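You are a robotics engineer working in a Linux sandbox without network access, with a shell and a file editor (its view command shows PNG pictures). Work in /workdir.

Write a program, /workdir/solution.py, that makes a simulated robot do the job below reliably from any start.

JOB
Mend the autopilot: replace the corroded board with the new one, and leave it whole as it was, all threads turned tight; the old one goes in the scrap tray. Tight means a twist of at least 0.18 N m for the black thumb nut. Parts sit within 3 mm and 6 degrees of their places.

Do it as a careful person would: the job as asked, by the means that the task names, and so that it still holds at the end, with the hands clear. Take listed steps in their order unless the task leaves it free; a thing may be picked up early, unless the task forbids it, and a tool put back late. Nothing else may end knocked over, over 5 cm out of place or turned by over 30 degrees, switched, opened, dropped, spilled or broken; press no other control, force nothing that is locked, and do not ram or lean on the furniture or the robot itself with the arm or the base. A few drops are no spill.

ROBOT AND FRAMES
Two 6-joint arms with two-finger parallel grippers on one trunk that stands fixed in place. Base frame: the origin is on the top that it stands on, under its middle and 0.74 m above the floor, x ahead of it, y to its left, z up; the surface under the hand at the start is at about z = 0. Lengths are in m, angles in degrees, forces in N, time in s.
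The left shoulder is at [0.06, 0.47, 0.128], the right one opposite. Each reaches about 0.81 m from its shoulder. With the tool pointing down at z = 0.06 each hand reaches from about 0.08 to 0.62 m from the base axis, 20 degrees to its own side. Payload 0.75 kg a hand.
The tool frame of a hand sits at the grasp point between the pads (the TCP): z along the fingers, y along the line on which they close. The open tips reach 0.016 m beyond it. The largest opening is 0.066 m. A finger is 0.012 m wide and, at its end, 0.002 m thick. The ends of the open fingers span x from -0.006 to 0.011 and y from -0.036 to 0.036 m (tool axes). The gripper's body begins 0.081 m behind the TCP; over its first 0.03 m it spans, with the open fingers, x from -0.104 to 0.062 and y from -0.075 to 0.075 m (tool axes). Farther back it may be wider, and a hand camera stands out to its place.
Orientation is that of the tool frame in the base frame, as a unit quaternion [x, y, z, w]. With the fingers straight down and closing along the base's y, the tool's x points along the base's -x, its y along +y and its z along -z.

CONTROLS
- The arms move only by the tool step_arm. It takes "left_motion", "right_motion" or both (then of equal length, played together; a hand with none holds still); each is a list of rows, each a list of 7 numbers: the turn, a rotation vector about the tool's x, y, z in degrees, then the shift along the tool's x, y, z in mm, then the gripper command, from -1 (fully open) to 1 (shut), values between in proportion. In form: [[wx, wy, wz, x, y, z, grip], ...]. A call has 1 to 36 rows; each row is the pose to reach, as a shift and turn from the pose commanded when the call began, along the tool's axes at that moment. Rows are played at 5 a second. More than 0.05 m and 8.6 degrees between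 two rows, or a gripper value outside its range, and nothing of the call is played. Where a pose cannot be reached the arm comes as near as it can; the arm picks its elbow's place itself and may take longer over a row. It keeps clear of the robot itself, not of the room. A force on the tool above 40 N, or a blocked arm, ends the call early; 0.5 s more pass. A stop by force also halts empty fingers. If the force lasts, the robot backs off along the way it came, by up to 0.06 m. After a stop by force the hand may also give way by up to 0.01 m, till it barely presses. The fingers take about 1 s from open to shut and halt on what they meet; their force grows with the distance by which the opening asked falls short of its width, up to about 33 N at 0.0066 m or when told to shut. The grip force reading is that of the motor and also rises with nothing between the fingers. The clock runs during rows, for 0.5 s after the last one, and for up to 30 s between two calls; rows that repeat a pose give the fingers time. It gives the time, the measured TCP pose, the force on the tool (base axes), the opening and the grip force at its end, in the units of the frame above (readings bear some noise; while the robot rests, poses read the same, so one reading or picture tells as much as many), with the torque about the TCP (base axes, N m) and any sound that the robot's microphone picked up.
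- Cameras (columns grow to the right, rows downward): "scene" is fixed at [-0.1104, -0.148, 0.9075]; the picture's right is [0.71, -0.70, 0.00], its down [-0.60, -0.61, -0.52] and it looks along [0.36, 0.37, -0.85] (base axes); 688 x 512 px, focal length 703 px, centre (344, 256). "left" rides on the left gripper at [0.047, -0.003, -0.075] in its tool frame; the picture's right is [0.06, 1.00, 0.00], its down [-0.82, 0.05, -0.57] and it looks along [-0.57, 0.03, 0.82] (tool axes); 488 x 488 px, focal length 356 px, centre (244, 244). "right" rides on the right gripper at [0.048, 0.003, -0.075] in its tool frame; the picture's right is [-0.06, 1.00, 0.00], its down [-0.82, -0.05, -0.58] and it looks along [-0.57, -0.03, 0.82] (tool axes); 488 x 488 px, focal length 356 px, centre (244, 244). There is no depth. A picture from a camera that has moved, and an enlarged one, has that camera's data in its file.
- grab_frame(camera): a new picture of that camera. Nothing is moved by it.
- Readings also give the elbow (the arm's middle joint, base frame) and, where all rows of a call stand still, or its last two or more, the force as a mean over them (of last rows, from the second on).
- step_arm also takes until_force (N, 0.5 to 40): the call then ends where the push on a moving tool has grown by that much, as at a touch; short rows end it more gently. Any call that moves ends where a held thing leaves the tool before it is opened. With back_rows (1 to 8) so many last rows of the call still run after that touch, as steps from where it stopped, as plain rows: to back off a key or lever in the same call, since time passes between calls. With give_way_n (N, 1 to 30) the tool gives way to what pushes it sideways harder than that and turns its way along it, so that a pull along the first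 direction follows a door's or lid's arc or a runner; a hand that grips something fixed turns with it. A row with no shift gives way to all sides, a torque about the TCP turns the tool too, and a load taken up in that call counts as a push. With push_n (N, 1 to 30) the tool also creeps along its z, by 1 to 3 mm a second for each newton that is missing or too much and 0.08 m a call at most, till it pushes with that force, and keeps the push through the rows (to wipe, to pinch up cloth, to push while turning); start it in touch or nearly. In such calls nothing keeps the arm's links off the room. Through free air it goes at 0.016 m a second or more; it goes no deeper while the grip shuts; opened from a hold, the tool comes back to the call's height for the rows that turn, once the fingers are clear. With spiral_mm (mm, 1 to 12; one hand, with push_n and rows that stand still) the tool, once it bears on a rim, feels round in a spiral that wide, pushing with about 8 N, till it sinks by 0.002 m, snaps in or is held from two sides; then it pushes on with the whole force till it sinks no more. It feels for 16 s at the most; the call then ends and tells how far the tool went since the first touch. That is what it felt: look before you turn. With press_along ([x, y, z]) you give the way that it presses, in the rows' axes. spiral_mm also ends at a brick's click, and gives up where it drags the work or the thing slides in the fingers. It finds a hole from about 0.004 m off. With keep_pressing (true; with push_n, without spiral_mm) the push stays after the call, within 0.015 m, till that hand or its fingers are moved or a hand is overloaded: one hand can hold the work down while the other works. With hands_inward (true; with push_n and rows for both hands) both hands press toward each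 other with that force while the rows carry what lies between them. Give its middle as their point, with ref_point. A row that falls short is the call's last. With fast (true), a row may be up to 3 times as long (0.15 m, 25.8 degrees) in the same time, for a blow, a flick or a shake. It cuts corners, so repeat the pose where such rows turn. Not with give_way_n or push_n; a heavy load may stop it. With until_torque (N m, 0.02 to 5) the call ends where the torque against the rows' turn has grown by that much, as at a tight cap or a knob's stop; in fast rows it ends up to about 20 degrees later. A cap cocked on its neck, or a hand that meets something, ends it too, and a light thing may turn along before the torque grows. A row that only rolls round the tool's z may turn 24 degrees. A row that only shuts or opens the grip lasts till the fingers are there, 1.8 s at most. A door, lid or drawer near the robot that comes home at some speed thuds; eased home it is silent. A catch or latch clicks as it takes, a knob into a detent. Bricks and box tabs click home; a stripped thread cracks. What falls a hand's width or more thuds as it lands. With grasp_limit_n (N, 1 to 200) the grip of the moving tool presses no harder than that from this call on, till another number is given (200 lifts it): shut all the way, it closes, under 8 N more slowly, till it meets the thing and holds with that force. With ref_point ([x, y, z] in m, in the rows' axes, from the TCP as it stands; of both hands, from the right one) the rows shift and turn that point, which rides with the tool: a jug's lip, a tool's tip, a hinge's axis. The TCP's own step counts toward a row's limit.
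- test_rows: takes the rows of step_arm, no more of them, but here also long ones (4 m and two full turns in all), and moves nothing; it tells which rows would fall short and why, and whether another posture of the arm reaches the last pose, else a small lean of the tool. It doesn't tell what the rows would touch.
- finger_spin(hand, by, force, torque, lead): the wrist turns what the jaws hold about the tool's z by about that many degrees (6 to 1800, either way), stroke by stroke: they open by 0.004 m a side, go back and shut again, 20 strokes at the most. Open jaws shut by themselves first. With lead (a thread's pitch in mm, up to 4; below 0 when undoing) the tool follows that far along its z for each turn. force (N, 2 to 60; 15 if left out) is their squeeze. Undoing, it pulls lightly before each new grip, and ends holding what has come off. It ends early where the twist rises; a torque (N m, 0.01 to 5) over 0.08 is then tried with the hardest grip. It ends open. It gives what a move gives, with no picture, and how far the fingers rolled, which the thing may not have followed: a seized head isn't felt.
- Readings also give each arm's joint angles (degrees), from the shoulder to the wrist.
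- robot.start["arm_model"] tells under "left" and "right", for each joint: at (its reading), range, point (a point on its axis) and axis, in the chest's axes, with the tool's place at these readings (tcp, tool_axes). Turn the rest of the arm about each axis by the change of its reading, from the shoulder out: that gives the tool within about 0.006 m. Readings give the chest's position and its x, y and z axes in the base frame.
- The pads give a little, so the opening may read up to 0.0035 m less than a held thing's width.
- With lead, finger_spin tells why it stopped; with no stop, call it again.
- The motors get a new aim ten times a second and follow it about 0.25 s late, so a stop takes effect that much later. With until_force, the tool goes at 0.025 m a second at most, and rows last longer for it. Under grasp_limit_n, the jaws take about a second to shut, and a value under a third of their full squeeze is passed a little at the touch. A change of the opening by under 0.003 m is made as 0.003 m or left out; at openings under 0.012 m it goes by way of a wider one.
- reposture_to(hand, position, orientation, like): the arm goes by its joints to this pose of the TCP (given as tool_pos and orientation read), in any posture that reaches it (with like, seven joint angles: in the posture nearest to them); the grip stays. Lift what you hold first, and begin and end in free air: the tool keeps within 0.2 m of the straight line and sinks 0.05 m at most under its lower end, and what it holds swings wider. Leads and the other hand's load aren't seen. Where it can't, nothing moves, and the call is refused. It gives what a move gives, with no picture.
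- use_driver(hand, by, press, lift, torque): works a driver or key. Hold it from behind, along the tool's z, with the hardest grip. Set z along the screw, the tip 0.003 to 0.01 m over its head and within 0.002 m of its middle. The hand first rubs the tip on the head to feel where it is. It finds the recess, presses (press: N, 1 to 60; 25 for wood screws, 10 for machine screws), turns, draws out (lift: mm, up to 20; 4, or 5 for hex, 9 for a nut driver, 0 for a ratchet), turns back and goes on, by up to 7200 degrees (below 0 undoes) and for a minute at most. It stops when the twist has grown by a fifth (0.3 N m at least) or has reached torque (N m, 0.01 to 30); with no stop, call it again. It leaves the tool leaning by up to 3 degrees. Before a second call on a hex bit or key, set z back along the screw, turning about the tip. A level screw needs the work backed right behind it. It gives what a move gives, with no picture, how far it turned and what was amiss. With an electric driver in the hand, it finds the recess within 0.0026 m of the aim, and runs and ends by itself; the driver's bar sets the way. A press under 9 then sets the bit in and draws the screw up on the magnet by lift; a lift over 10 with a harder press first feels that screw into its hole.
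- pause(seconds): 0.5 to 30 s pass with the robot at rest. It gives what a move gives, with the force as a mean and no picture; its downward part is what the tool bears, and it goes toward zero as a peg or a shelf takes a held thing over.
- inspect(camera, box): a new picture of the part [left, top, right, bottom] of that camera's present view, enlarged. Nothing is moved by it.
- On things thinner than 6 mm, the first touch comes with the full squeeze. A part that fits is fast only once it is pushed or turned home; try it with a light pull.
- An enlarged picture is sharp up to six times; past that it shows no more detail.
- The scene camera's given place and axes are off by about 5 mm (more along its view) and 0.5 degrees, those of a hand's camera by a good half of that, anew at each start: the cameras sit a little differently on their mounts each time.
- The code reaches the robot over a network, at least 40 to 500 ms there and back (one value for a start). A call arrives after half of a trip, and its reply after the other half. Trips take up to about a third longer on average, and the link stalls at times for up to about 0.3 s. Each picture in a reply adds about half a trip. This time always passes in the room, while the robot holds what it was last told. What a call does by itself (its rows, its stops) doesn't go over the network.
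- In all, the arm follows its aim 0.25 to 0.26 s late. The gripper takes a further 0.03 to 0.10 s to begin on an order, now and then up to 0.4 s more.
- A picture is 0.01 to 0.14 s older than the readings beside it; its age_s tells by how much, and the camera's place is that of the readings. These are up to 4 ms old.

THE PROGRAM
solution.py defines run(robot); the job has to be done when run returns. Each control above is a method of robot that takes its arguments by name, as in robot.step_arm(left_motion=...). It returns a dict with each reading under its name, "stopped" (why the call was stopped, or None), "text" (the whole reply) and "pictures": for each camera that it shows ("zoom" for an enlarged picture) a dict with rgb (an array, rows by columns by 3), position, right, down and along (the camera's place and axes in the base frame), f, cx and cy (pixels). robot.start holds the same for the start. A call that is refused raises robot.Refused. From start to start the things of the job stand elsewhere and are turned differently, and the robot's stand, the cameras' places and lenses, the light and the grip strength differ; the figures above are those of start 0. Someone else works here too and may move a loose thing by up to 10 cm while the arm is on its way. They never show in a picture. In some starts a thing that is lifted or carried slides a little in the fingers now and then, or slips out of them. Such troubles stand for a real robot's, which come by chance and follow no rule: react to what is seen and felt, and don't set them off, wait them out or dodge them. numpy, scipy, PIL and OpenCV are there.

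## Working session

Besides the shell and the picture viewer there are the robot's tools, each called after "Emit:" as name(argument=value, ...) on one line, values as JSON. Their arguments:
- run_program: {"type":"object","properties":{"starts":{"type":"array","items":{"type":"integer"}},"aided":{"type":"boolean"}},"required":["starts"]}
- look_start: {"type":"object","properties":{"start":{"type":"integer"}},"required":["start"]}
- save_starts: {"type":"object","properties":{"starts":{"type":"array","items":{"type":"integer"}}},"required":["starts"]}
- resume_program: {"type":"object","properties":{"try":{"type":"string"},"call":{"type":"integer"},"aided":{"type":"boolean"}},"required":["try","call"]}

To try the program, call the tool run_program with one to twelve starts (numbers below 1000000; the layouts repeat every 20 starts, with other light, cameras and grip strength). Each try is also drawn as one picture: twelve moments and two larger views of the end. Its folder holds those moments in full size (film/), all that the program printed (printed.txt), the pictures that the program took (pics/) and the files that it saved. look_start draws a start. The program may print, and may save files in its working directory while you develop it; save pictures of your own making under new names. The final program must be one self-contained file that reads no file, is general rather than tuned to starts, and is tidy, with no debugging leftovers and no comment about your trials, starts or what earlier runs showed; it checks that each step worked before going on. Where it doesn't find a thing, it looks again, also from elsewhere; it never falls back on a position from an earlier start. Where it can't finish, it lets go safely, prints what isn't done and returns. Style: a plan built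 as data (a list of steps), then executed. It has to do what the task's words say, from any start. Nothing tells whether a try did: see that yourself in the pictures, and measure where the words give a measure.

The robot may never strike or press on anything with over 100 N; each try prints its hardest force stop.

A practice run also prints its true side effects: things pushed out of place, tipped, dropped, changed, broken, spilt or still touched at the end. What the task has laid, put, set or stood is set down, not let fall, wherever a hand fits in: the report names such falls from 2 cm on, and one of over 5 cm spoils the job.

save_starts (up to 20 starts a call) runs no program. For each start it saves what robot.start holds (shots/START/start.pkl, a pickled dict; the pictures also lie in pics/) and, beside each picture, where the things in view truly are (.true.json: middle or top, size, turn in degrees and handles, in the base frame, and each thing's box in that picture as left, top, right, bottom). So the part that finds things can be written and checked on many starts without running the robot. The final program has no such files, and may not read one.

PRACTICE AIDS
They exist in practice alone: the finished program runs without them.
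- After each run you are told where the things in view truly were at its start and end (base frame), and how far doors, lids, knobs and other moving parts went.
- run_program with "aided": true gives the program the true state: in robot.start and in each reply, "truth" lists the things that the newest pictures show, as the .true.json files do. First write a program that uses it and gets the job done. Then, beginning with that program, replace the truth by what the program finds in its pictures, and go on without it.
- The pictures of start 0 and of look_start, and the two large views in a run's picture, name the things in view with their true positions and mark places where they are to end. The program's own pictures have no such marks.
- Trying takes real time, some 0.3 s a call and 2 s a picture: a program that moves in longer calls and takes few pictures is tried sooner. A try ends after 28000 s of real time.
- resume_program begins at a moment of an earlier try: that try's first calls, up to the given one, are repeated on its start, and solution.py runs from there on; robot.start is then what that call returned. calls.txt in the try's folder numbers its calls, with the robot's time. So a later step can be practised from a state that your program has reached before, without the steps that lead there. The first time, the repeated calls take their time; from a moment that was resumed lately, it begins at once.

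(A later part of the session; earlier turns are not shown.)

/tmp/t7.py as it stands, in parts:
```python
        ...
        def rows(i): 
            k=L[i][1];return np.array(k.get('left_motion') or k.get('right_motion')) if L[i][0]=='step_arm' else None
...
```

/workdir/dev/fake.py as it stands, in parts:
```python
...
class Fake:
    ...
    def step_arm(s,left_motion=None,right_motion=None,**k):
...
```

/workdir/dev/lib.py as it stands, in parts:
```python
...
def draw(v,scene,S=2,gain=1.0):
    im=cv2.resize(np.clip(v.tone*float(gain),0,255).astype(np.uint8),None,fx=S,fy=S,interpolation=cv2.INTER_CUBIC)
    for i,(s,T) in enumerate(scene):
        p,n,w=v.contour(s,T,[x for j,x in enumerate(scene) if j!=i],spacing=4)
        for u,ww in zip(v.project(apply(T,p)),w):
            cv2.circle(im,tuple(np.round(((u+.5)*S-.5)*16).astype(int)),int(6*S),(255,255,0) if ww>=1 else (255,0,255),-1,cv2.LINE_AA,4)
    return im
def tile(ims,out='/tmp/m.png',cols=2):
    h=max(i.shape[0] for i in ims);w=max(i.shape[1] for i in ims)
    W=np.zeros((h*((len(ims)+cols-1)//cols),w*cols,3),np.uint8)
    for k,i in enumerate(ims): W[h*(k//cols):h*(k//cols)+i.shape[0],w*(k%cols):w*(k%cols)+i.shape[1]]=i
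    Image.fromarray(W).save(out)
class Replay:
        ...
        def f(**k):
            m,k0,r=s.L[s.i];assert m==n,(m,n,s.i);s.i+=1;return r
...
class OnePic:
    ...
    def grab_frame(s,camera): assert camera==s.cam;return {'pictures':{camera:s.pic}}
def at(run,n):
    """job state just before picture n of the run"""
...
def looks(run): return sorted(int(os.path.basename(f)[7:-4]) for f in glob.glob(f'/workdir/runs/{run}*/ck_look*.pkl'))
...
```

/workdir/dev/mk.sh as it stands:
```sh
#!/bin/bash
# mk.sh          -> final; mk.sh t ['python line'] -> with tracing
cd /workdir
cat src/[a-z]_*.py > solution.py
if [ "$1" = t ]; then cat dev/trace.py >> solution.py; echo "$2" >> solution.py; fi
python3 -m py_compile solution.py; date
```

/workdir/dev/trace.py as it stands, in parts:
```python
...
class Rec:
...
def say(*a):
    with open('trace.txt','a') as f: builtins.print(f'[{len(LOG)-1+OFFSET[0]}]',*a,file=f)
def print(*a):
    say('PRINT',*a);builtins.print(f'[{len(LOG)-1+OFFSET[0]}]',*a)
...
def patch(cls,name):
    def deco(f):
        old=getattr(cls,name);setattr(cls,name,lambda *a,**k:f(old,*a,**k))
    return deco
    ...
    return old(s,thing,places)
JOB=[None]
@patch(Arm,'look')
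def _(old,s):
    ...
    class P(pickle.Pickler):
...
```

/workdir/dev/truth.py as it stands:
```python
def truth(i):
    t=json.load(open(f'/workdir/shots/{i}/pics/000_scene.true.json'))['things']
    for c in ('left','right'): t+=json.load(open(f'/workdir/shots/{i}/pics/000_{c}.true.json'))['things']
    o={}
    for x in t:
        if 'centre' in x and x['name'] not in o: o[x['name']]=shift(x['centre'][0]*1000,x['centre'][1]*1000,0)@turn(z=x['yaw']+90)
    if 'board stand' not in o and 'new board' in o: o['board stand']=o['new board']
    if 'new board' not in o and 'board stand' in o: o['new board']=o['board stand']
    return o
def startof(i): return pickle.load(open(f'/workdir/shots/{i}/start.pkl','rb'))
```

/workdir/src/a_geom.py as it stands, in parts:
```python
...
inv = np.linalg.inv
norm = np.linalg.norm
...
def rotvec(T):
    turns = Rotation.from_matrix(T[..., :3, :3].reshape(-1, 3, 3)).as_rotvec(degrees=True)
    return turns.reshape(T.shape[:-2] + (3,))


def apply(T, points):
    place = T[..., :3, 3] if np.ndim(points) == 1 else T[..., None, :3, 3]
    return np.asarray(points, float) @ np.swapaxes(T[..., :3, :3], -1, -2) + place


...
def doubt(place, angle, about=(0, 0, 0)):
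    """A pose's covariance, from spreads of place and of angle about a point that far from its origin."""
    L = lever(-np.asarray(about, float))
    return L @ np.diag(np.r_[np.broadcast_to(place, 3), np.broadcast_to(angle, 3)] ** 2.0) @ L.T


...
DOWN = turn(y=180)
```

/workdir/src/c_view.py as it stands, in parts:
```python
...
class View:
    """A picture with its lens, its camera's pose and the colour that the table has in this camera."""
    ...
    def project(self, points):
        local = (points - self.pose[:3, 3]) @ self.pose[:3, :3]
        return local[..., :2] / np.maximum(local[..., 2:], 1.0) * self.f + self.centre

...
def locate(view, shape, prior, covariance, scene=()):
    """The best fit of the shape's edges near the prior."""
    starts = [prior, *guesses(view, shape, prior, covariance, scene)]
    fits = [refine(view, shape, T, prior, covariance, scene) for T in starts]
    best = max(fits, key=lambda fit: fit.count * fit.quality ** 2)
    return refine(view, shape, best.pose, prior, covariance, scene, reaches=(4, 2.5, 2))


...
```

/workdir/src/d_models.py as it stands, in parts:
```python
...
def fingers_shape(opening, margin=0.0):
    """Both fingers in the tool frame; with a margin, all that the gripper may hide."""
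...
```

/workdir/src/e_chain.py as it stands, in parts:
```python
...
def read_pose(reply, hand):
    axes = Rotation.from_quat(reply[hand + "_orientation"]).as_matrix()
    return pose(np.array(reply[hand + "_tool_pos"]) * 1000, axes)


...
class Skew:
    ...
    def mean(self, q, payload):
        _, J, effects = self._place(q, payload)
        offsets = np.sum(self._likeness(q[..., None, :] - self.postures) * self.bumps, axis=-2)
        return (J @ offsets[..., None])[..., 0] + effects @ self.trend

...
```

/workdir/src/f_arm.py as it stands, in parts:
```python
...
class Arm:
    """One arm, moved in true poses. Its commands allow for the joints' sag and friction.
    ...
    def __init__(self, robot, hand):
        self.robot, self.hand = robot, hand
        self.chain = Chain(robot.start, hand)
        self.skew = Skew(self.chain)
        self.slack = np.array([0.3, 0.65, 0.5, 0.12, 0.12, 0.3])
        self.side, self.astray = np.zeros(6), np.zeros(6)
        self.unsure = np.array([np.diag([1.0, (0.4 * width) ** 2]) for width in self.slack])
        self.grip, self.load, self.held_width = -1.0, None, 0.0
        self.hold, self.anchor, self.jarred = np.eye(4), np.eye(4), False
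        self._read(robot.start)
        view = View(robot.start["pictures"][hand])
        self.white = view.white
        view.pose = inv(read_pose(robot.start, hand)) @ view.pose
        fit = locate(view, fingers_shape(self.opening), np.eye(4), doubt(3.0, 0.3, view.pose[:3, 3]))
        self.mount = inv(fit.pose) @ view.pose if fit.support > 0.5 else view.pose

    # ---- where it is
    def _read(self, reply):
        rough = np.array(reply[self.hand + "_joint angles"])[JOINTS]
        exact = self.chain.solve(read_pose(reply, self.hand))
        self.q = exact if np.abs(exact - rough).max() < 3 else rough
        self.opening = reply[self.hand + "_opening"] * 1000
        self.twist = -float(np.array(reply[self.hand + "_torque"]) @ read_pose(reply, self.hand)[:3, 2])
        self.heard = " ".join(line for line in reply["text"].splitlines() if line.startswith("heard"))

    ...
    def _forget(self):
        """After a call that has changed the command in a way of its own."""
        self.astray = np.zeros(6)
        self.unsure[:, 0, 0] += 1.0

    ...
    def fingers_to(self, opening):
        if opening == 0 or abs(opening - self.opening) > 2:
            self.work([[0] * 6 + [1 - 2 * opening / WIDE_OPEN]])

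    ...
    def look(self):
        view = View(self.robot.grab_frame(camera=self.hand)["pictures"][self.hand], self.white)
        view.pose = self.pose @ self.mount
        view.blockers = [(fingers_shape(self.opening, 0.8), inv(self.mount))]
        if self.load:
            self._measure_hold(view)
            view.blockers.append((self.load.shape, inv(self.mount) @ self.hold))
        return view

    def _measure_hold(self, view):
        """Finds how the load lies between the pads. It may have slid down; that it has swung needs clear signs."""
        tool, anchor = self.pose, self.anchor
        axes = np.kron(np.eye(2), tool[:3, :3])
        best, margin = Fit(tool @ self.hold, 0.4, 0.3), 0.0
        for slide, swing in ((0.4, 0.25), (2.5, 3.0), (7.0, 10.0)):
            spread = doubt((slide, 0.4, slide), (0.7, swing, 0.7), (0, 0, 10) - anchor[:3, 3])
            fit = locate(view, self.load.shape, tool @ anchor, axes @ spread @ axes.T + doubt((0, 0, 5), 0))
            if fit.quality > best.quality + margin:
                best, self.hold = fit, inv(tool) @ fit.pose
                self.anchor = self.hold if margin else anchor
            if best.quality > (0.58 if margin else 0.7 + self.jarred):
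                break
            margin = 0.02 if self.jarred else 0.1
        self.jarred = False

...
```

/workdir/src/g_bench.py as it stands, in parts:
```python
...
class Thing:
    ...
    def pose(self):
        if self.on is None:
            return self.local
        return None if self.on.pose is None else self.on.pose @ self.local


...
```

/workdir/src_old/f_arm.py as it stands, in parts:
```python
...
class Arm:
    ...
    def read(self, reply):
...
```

```bash
cd /workdir; sed -n '/STEP 1 /,/STEP 2 /p' runs/031_start923/trace.txt | cut -c1-150 | tail -8; sed -n '/STEP 12/,/STEP 13/p' runs/031_start923/trace.txt | cut -c1-170;  sed -n '/STEP 14/,$p' runs/031_start923/trace.txt | cut -c1-170 | head -75
```

```text
[22]   roll -160 twist -0.13 op 26.7 [318.7  75.9 124.1]
[26]   roll -159 twist -0.13 op 26.0 [319.1  75.6 125.6]
[30]   roll -159 twist -0.10 op 26.5 [319.1  74.8 127. ]
[34]   roll -159 twist -0.08 op 26.2 [319.2  73.9 126.9]
[38]   roll -159 twist -0.11 op 26.2 [318.9  75.5 129. ]
[44]   roll -159 twist -0.12 op 26.7 [319.7  75.2 130.5]
[45]   lift left nut miss [ 2.4 -0.5  1.9  0.1  0.1  0. ] op 26.7
[46] STEP 2 lay the left nut aside t 116.6 wall 117
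[216] STEP 12 put the cover back t 510.4 wall 418
[217]   choose cover left lean 20 yaw -90
[220]   find cover left True 0.79,0.69/234 agr 1.00 [371.4 330.1   0. ] 0 moved [ 1.7  0.5 -0.3] 
[223]   find cover left True 0.77,0.74/244 agr 1.00 [371.7 330.1   0. ] -1 moved [ 0.4  0.1 -0.1] 
[226]   lift cover miss [-0.8  1.5 -1.6  0.1  0.3 -0.1] op 13.6
[229]   hold cover 0.64,0.60/208 0.69,0.57/225 [ 0.  -4.1  0.2  1.2  0.1 -0.5] 
[229]   bearings left False  [ 0.  0.  0.  0. -0. -0.] at [318.3  -1.1 235. ]
[232]   lower from [  0.6   0.3 111.7  -0.   -0.1   0.1] to [-0.5 -0.2  1.7 -0.5 -0.2  0.1] push 2.3
[237]   bearings left True 0.80,0.76/280 [ 0.4  0.   0.5 -0.  -0.2  0. ] at [318.4   0.2 193.6]
[237]   seat cover 0.80,0.68/274 [-1.4  0.3 -0.1 -0.3  1.   0.1] 
[237] STEP 13 screw the right nut on tight t 558.7 wall 454
[312] STEP 14 screw the left nut on tight t 718.6 wall 627
[313]   choose left nut left lean 0 yaw -90
[316]   find left nut left True 0.74,0.64/48 agr 1.00 [162.2   4.4   0. ] 120 moved [-2.1  0.3 -0.3] 
[319]   find left nut left True 0.65,0.59/63 0.65,0.60/63 agr 1.00 [161.8   5.8   0. ] 120 moved [-0.3  1.4  0.1] 
[321]   lift left nut miss [-0.1  0.2 -1.8  0.5  0.2  0.2] op 26.0
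[324]   hold left nut 0.36,0.26/36 0.37,0.27/36 0.39,0.28/39 [ 0.  0.  0. -0. -0. -0.] 
[324]   bearings left True 0.64,0.55/238 [ 0.5  0.   0.1  0.  -0.1  0. ] at [317.8  73.7 163.3]
[326]   hold left nut 0.24,0.14/25 0.26,0.17/27 0.30,0.22/31 [ 0.  0.  0. -0. -0. -0.] 
[326]   bearings left True 0.65,0.55/259 [ 0.1 -0.  -0.1  0.   0.   0. ] at [318.   75.3 146. ]
[327]   roll -160 twist -0.08 op 26.0 [315.6  78.3 143.3]
[330]   lower from [-0.1  0.3 14.7  0.   0.2  0.2] to [ 0.6 -0.1  3.2 -0.6 -0.2  0.3] push 13.1
[331]   press 5 [0.4, 0.4, 2.2] [0.  0.2 0.1 0.2 0.  0. ]
[332]   roll 160 twist 0.08 op 26.0 [321.8  74.6 130.2]
[333] PRINT   the left nut hasn't caught its thread
[336]   hold left nut 0.30,0.21/31 0.57,0.50/56 0.58,0.52/58 [ 0.1 -2.3  0.8 -0.3  1.3  0.1] 
[336]   bearings left True 0.64,0.58/240 [ 0.2 -0.  -0.  -0.  -0.   0. ] at [317.7  75.3 165.6]
[338]   hold left nut 0.61,0.56/58 0.62,0.56/59 [ 0.1 -0.4 -0.2 -0.1 -0.   0. ] 
[338]   bearings left True 0.65,0.57/253 [ 0.1  0.  -0.   0.   0.   0. ] at [319.9  77.3 144.6]
[339]   roll -159 twist -0.12 op 26.0 [317.2  79.4 141.9]
[344]   lower from [-0.5 -0.6 15.2  0.1 -0.  -0.1] to [ 0.3 -0.8  2.3 -0.5 -0.3  0.2] push 12.2
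[345]   press 5 [0.2, -0.7, 3.4] [ 0.1  0.1  0.1 -0.  -0.   0.2]
[346]   roll 160 twist 0.07 op 26.0 [321.1  72.  130.2]
[347] PRINT   the left nut hasn't caught its thread
[350]   hold left nut 0.52,0.47/49 0.73,0.68/71 [ 1.9 -0.1  2.2 -0.1  5.4  0.1] 
[350]   bearings left False  [0. 0. 0. 0. 0. 0.] at [162.5  -0.1  67. ]
[352]   lower from [ 1.4  2.6 44.2  0.1 -0.3 -0.3] to [ 1.  -1.8  0.1 -0.6 -0.2 -0. ] push 9.4
[357]   find left nut left True 0.68,0.63/55 agr 1.00 [160.4  -2.6   0. ] 120 moved [ 0.4 -2.6 -0. ] 
[357]   choose left nut left lean 0 yaw -90
[359]   find left nut left True 0.77,0.66/51 agr 1.00 [161.   -3.3   0. ] 120 moved [ 0.7 -0.7  0. ] 
[362]   find left nut left True 0.64,0.56/61 0.63,0.60/60 agr 1.00 [160.3  -3.2   0. ] 120 moved [-0.7  0.1 -0.1] 
[365]   lift left nut miss [ 0.2 -0.9 -1.4  0.2  0.2 -0. ] op 26.0
[368]   hold left nut 0.18,0.13/20 0.45,0.37/46 0.16,0.12/16 [ 0.  0.  0. -0.  0.  0.] 
[368]   bearings left True 0.65,0.58/245 [ 0.1 -0.   0.  -0.  -0.   0. ] at [317.3  75.7 162.8]
[370]   hold left nut 0.20,0.14/21 0.22,0.20/23 0.33,0.25/35 [ 0.  0.  0. -0.  0.  0.] 
[370]   bearings left True 0.65,0.58/256 [ 0.2 -0.2 -0.  -0.  -0.   0.1] at [318.9  73.8 145. ]
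[371]   roll -160 twist -0.07 op 26.0 [316.6  75.5 141.7]
[374]   lower from [-0.2  0.7 15.5 -0.  -0.2 -0.1] to [-0.1  0.1  2.8 -0.6 -0.2  0.3] push 13.0
[375]   press 5 [-0.5, -2.5, 3.7] [ 0.1 -0.   0.1 -0.   0.   0.1]
[376]   roll 160 twist 0.08 op 26.0 [319.4  77.7 131. ]
[377] PRINT   the left nut hasn't caught its thread
[380]   hold left nut 0.21,0.14/21 0.21,0.14/21 0.20,0.14/21 [ 0.  0.  0. -0.  0.  0.] 
[380]   bearings left True 0.65,0.57/237 [ 0.1  0.1  0.   0.  -0.   0. ] at [319.   74.6 165.4]
[382]   hold left nut 0.19,0.13/21 0.21,0.15/22 0.19,0.14/20 [ 0.  0.  0. -0.  0.  0.] 
[382]   bearings left True 0.65,0.57/259 [ 0.1 -0.1  0.1 -0.   0.   0. ] at [317.5  74.9 144.9]
[383]   roll -160 twist -0.09 op 26.0 [314.9  77.1 139.4]
[387]   lower from [ 0.6 -0.6 15.2 -0.   0.1  0.1] to [-0.6 -0.6  2.5 -0.8 -0.4  0.1] push 13.3
[388]   press 5 [3.9, -5.9, 7.7] [-0.1  0.2  0.  -0.1 -0.2 -0.1]
[389]   roll 159 twist 0.11 op 26.0 [318.3  77.9 130.8]
[390] PRINT   the left nut hasn't caught its thread
[392]     ! ['heard: thud', 'stopped in row 27 (left hand): the held thing left the tool; the commanded pose is now the measured one']
[392] PRINT   the left nut slipped out of the fingers
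[398]   bearings left True 0.78,0.73/378 [-0.3  2.2 -1.   0.6  0.  -0.1] at [ 92.4  27.3 289.5]
[398]   fallen back left nut False 0.27,0.24/9 0.30,0.26/10
[398]   find left nut left True 0.18,0.17/6 0.86,0.75/27 0.00,0.00/0 agr 1.00 [164.5  54.3   0. ] 120 moved [ 3.  54.1  0.3] 
[398]   choose left nut left lean 0 yaw -90
[400]   find left nut left True 0.62,0.55/41 0.66,0.57/44 0.34,0.26/6 agr 1.00 [165.7  57.2   0. ] 120 moved [ 1.3  2.8 -0.1] 
[403]   find left nut left True 0.57,0.47/56 0.57,0.49/56 agr 1.00 [165.   58.5   0. ] 120 moved [-0.8  1.3 -0.2] 
[406] PRINT   the fingers missed the left nut
[409]   choose left nut left lean 0 yaw -90
[412]   find left nut left True 0.54,0.43/35 0.58,0.47/37 0.55,0.39/8 agr 1.00 [163.1  47.4   0. ] 120 moved [ -1.9 -11.1  -0.1] 
[415]   find left nut left True 0.57,0.48/55 0.55,0.46/52 agr 1.00 [162.7  48.3   0. ] 119 moved [-0.3  0.9 -0.1] 
[419]     ! ['stopped in row 1 (left hand): the held thing left the tool; the commanded pose is now the measured one']
[419] PRINT   the fingers missed the left nut
[422]   choose left nut left lean 0 yaw -91
[425]   find left nut left True 0.00,0.03/0 0.69,0.60/36 0.37,0.30/11 0.45,0.40/21 agr 1.00 [142.6 -28.8   0. ] 120 moved [-20.1 -77.1   0.8] 
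[425] PRINT   the left nut isn't where it was
[429]   bearings left True 0.72,0.70/150 [-3.5 -1.9  0.6 -0.3  0.4 -0.7] at [213.8  90.3 292. ]
[429]   find left nut left True 0.09,0.07/3 0.83,0.73/23 0.33,0.19/9 0.23,0.22/6 agr 1.00 [141.  -31.3   0. ] 120 moved [-21.7 -79.6   0.6] 
[430] PRINT STOPPED 8 tries have failed
```

```bash
cd /workdir && cat > /tmp/v.py <<'EOF'
exec(open('/workdir/dev/lib.py').read())
run='031_start923'
ims=[]
for n in (319,324,326,338,350,370,382,403,415):
    n=min(looks(run),key=lambda k:abs(k-n))
    job=at(run,n);arm=job.arm
    v=arm.look()
    nut=job.bench['left nut']
    T=arm.pose@arm.hold if arm.load else nut.pose
    c=v.project(apply(T,(0,0,8))[None])[0].astype(int)
    im=draw(v,[(nut.shape,T)],S=3,gain=2.0)
    x,y=c*3;ims.append(im[max(y-200,0):y+200,max(x-200,0):x+200])
    print(n,arm.load and (inv(arm.hold)[:3,3],rotvec(inv(arm.hold)@DOWN)))
tile(ims,cols=3)
EOF
OMP_NUM_THREADS=1 python3 /tmp/v.py
```

```text
319 None
324 (array([ 0.19, -0.11, 17.73]), array([ -0.71,   0.19, 150.  ]))
326 (array([ 0.19, -0.11, 17.73]), array([ -0.71,   0.19, 150.  ]))
338 (array([-1.03, -2.63, 18.25]), array([  0.81,  -0.69, 150.1 ]))
350 (array([-0.97, -2.78, 20.55]), array([  7.92,  -2.67, 150.  ]))
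370 (array([-0.81,  0.47, 18.1 ]), array([ -0.3 ,   0.08, 150.  ]))
382 (array([-0.81,  0.47, 18.1 ]), array([ -0.3 ,   0.08, 150.  ]))
403 None
415 None
```

View /tmp/m.png

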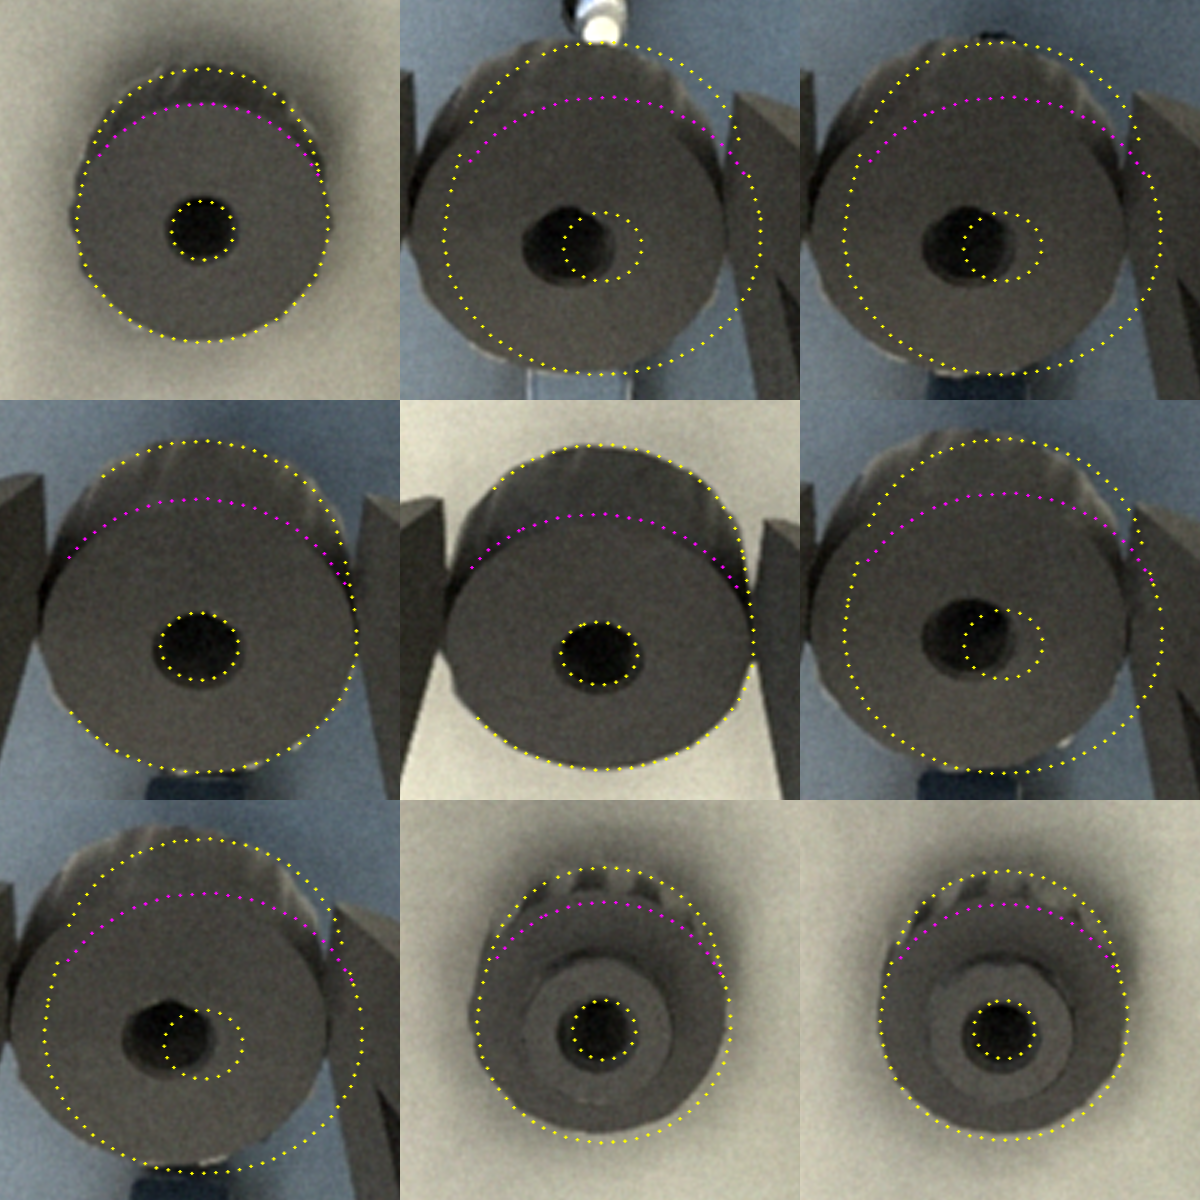

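```bash
cd /workdir && cat > /tmp/v.py <<'EOF'
exec(open('/workdir/dev/lib.py').read())
ims=[]
for d in sorted(glob.glob('/workdir/runs/031_*'))+sorted(glob.glob('/workdir/runs/022_*')):
    try: L=pickle.load(open(d+'/log.pkl','rb'))
    except Exception as e: print(d,e);continue
    s=L[0][2];out=[]
    for hand in ('left','right'):
        view=View(s['pictures'][hand]);view.pose=inv(read_pose(s,hand))@view.pose
        sh=fingers_shape(s[hand+'_opening']*1000)
        fit=locate(view,sh,np.eye(4),doubt(3.0,0.3,view.pose[:3,3]))
        out.append(f'{fit.support:.2f} {fit.count:.0f} {fit.pose[:3,3]}')
        if '923' in d: ims.append(draw(view,[(sh,fit.pose)],S=1.3,gain=1.5))
    print(os.path.basename(d),*out)
tile(ims,cols=2)
EOF
OMP_NUM_THREADS=1 python3 /tmp/v.py; sed -n 1,25p runs/031_start923/trace.txt | cut -c1-150
```

```text
031_start1024 0.95 294 [-3.13  1.5   6.34] 0.95 319 [-1.73  0.36 -2.26]
031_start1125 0.96 302 [-3.79 -1.2   3.37] 0.97 337 [ 0.6  -1.18 -2.64]
031_start1226 0.99 304 [-3.08 -2.61  7.81] 0.98 336 [-0.6   1.43 -3.28]
031_start1327 0.96 316 [-1.79  0.51  0.72] 0.94 333 [ 0.97  2.39 -6.16]
031_start216 0.94 304 [-1.79  1.13  3.67] 1.00 327 [-1.75  0.73 -0.29]
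031_start317 0.99 340 [ 0.47  1.33 -2.38] 0.98 312 [-2.22 -3.09  3.72]
031_start418 0.97 318 [ 0.66 -2.65  1.37] 0.90 287 [-0.74 -1.27  4.86]
031_start519 0.91 302 [1.43 2.75 3.06] 0.95 313 [-1.11  0.14  0.29]
031_start620 0.96 310 [-1.43 -1.86  3.41] 0.99 333 [1.88 0.95 0.14]
031_start721 0.96 325 [-0.04 -2.07 -1.53] 0.89 282 [-1.55  0.17  3.74]
031_start822 0.96 336 [ 2.79  0.71 -1.73] 0.99 315 [-2.91  1.51  4.08]
031_start923 0.53 180 [2.1  0.49 1.08] 0.99 329 [-0.32  1.08 -0.86]
022_start60 0.93 299 [-4.31  2.52  1.46] 0.93 306 [0.8  1.31 0.39]
022_start61 0.97 298 [-4.13 -1.66  6.76] 0.96 334 [ 2.55  3.56 -4.44]
022_start63 0.99 312 [-2.58 -3.77  4.9 ] 0.98 310 [-0.97 -0.63  3.38]
022_start64 0.96 362 [ 4.4  -0.52 -6.15] 0.96 340 [ 3.81  0.53 -2.79]
022_start65 0.99 316 [-1.13  2.61  4.38] 0.95 321 [-1.38 -2.1  -2.38]
022_start66 0.98 332 [ 3.39 -0.07  1.49] 0.99 352 [ 3.1   0.73 -4.51]
022_start68 0.98 308 [-2.53  0.59  7.04] 0.89 296 [ 3.12 -0.19  2.56]
022_start69 0.99 328 [-2.11  0.82 -0.17] 0.97 325 [-1.52  0.84 -0.9 ]
022_start70 0.96 313 [-2.93 -1.98  1.22] 0.94 310 [1.49 0.31 1.94]
022_start71 0.98 330 [-1.06 -0.36 -1.67] 1.00 342 [ 0.6  -1.41 -0.51]
022_start72 0.99 338 [ 1.92 -1.95 -1.79] 0.99 350 [ 2.08 -2.19 -2.73]
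022_start73 0.99 325 [-0.81  0.77  1.59] 0.93 304 [0.74 1.29 1.19]
[0] STEP 0 find the things t 0.0 wall 4
[0]   find autopilot scene True 0.89,0.84/261 0.90,0.85/267 0.89,0.82/260 agr 1.00 [317.9  -0.5   0. ] 0 moved  
[0]   find leaflet scene True 0.51,0.49/165 0.51,0.49/165 0.45,0.41/147 agr 0.40 [584.8 -55.    0. ] 0 moved  
[0]   find tray scene True 0.86,0.75/82 0.86,0.77/83 0.84,0.73/81 agr 1.00 [157.3 263.2   0. ] -7 moved  
[0]   find stand scene True 0.88,0.81/61 0.85,0.80/59 0.42,0.38/30 agr 0.75 [ 183.8 -214.9    0. ] -26 moved  
[3]   find autopilot scene True 0.88,0.83/258 agr 0.96 [317.9  -0.5   0. ] 0 moved [ 0.  -0.1 -0. ] 
[3]   find leaflet scene True 0.76,0.72/245 agr 1.00 [585.3 -55.5   0. ] 1 moved [ 0.5 -0.5  0.1] 
[3]   find tray scene True 0.87,0.78/84 agr 1.00 [157.3 263.2   0. ] -6 moved [-0.   0.   0.1] 
[3]   find stand scene True 0.89,0.80/61 agr 0.75 [ 183.8 -215.     0. ] -25 moved [ 0.1 -0.1  0.3] 
[4]   bearings left True 0.77,0.75/192 [ 8.7 -3.7 -8.6  1.  -0.7 -1.9] at [279.5 406.  281.4]
[5]   bearings right True 0.81,0.76/206 [ 6.9  2.8  2.7  1.4 -1.5 -2.1] at [ 276.7 -406.2  293. ]
[5] STEP 1 undo the left nut t 16.7 wall 44
[6]   choose left nut left lean 0 yaw -90
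[8]   bearings left True 0.75,0.72/358 [10.7  2.2 -0.3  0.3  0.1 -0.1] at [328.5  78.8 211.9]
[11]   bearings left True 0.67,0.65/364 [ 0.9 -0.9 -0.2  0.  -0.   0.1] at [317.7  74.2 150.7]
[18]   roll -160 twist -0.11 op 26.2 [319.2  74.2 123.8]
[22]   roll -160 twist -0.13 op 26.7 [318.7  75.9 124.1]
[26]   roll -159 twist -0.13 op 26.0 [319.1  75.6 125.6]
[30]   roll -159 twist -0.10 op 26.5 [319.1  74.8 127. ]
[34]   roll -159 twist -0.08 op 26.2 [319.2  73.9 126.9]
[38]   roll -159 twist -0.11 op 26.2 [318.9  75.5 129. ]
[44]   roll -159 twist -0.12 op 26.7 [319.7  75.2 130.5]
[45]   lift left nut miss [ 2.4 -0.5  1.9  0.1  0.1  0. ] op 26.7
[46] STEP 2 lay the left nut aside t 116.6 wall 117
[49]   hold left nut 0.17,0.14/17 0.26,0.26/27 0.33,0.30/34 [ 0.  0.  0. -0. -0.  0.] 
```

View /tmp/m.png

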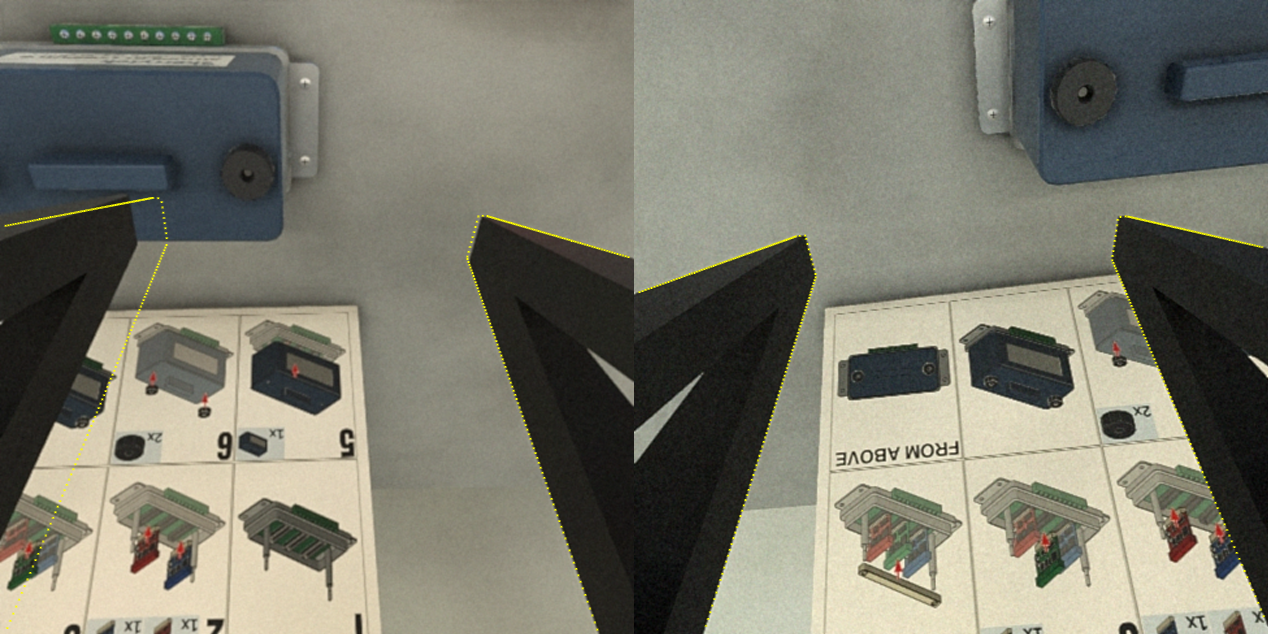

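```bash
cd /workdir && ls shots | wc -l; cat > /tmp/v.py <<'EOF'
exec(open('/workdir/dev/lib.py').read())
S=[(d,pickle.load(open(d,'rb'))) for d in sorted(glob.glob('/workdir/shots/*/start.pkl'))]
for d in sorted(glob.glob('/workdir/runs/0[23]*/log.pkl')):
    S.append((d,pickle.load(open(d,'rb'))[0][2]))
seen=set();R=[];P=[]
for d,s in S:
    if 'left' not in s['pictures']: continue
    for hand in ('left','right'):
        key=s['pictures'][hand]['rgb'][::40,::40].tobytes()
        if key in seen: continue
        seen.add(key)
        view=View(s['pictures'][hand]);view.pose=inv(read_pose(s,hand))@view.pose
        sh=fingers_shape(s[hand+'_opening']*1000)
        fits=[locate(view,sh,np.eye(4),doubt(k,0.3,view.pose[:3,3])) for k in (3.0,5.0,8.0)]
        R.append([f.support for f in fits]);b=max(fits,key=lambda f:f.support);P.append(np.r_[b.pose[:3,3],view.f,view.pose[:3,3]])
        if min(R[-1])<0.88 or max(norm(f.pose[:3,3]-b.pose[:3,3]) for f in fits)>0.5: print(d[9:],hand,np.array(R[-1]),*[f.pose[:3,3] for f in fits])
R=np.array(R);P=np.array(P);print(len(R),R.min(axis=0),P.mean(axis=0),P.std(axis=0),np.corrcoef(P[:,:3].T))
EOF
OMP_NUM_THREADS=1 python3 /tmp/v.py
```

```text
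20
runs/020_start42/log.pkl right [0.88 0.88 0.88] [-1.62 -0.1   3.03] [-1.62 -0.1   3.03] [-1.62 -0.1   3.03]
runs/021_start62/log.pkl left [0.88 0.88 0.88] [ 2.76 -0.4  -2.16] [ 2.76 -0.4  -2.16] [ 2.76 -0.4  -2.16]Traceback (most recent call last):
  File "/tmp/v.py", line 9, in <module>
    key=s['pictures'][hand]['rgb'][::40,::40].tobytes()
        ~~~~~~~~~~~~~^^^^^^
KeyError: 'right'
```

```bash
cd /workdir && sed -i "s/if 'left' not in s\['pictures'\]: continue/if len(s['pictures'])<3: continue/" /tmp/v.py && OMP_NUM_THREADS=1 python3 /tmp/v.py
```

```text
runs/020_start42/log.pkl right [0.88 0.88 0.88] [-1.62 -0.1   3.03] [-1.62 -0.1   3.03] [-1.62 -0.1   3.03]
runs/021_start62/log.pkl left [0.88 0.88 0.88] [ 2.76 -0.4  -2.16] [ 2.76 -0.4  -2.16] [ 2.76 -0.4  -2.16]
runs/031_start923/log.pkl left [0.53 0.89 0.89] [2.1  0.49 1.08] [ 5.73 -2.3  -8.  ] [ 5.73 -2.3  -8.  ]
152 [0.53 0.88 0.88] [ -0.08   0.02   0.23 356.3   47.57   0.   -75.35] [2.53 1.83 3.23 0.   0.62 2.93 0.36] [[ 1.    0.04 -0.62]
 [ 0.04  1.   -0.12]
 [-0.62 -0.12  1.  ]]
```

```bash
cd /workdir && python3 - <<'EOF'
def sub(f, old, new):
    p=f'/workdir/{f}.py'; s=open(p).read()
    assert s.count(old)==1,(f,old,s.count(old))
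    open(p,'w').write(s.replace(old,new))
sub('src/f_arm','''        self.white = view.white
        view.pose = inv(read_pose(robot.start, hand)) @ view.pose
        fit = locate(view, fingers_shape(self.opening), np.eye(4), doubt(3.0, 0.3, view.pose[:3, 3]))
        self.mount = inv(fit.pose) @ view.pose if fit.support > 0.5 else view.pose
''','''        self.white = view.white
        self.mount, self.mount_support = inv(read_pose(robot.start, hand)) @ view.pose, 0.65
        self._measure_mount(view)
''')
sub('src/f_arm','''        view.pose = self.pose @ self.mount
        view.blockers = [(fingers_shape(self.opening, 0.8), inv(self.mount))]
''','''        if self.mount_support < 0.8 and not self.load:
            self._measure_mount(view)
        view.pose = self.pose @ self.mount
        view.blockers = [(fingers_shape(self.opening, 0.8), inv(self.mount))]
''')
sub('src/f_arm','''    def _measure_hold(self, view):
''','''    def _measure_mount(self, view):
        """Finds by the edges of both fingers how the camera sits on the hand."""
        view.pose = self.mount
        for spread in (4.0, 8.0):
            fit = locate(view, fingers_shape(self.opening), np.eye(4), doubt(spread, 0.3, view.pose[:3, 3]))
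            if fit.support > self.mount_support:
                self.mount, self.mount_support = inv(fit.pose) @ view.pose, fit.support

    def _measure_hold(self, view):
''')
sub('dev/trace','''JOB=[None]
''','''DROP={}
@patch(Arm,'travel')
def _(old,s,goal,boxes):
    if s.load and DROP.get(s.load.name):
        DROP[s.load.name]-=1
        if not DROP[s.load.name]:
            rng=np.random.default_rng(int(abs(s.pose[0,3])*1000)+SEED);k=int(rng.integers(*ROWS));step=Arm._step;name=s.load.name
            def drop(self,rows,**o):
                Arm._step=step;rows=np.array(rows,float)[:k+3];rows[k:,6]=1-2*30/66
                self._read(self.robot.step_arm(**{self.hand+'_motion':rows.tolist()}));self._forget();self.grip=rows[-1,6]
                self.robot.pause(seconds=1.5);r=self.robot.grab_frame(camera='scene')
                say('FORCED drop',name,'row',k,'at',self.pose[:3,3],*[(t['name'],t.get('centre'),t.get('yaw'),t.get('tilt')) for t in r.get('truth',[]) if name in t['name']])
                self.fingers_to(0)
            Arm._step=drop
    return old(s,goal,boxes)
SEED=0;ROWS=(1,9)
JOB=[None]
''')
EOF
bash dev/mk.sh t 'UNTIL=6;TRIES=3;DROP={"cover":1,"bar":1}'
```

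```text
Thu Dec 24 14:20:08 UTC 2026
```

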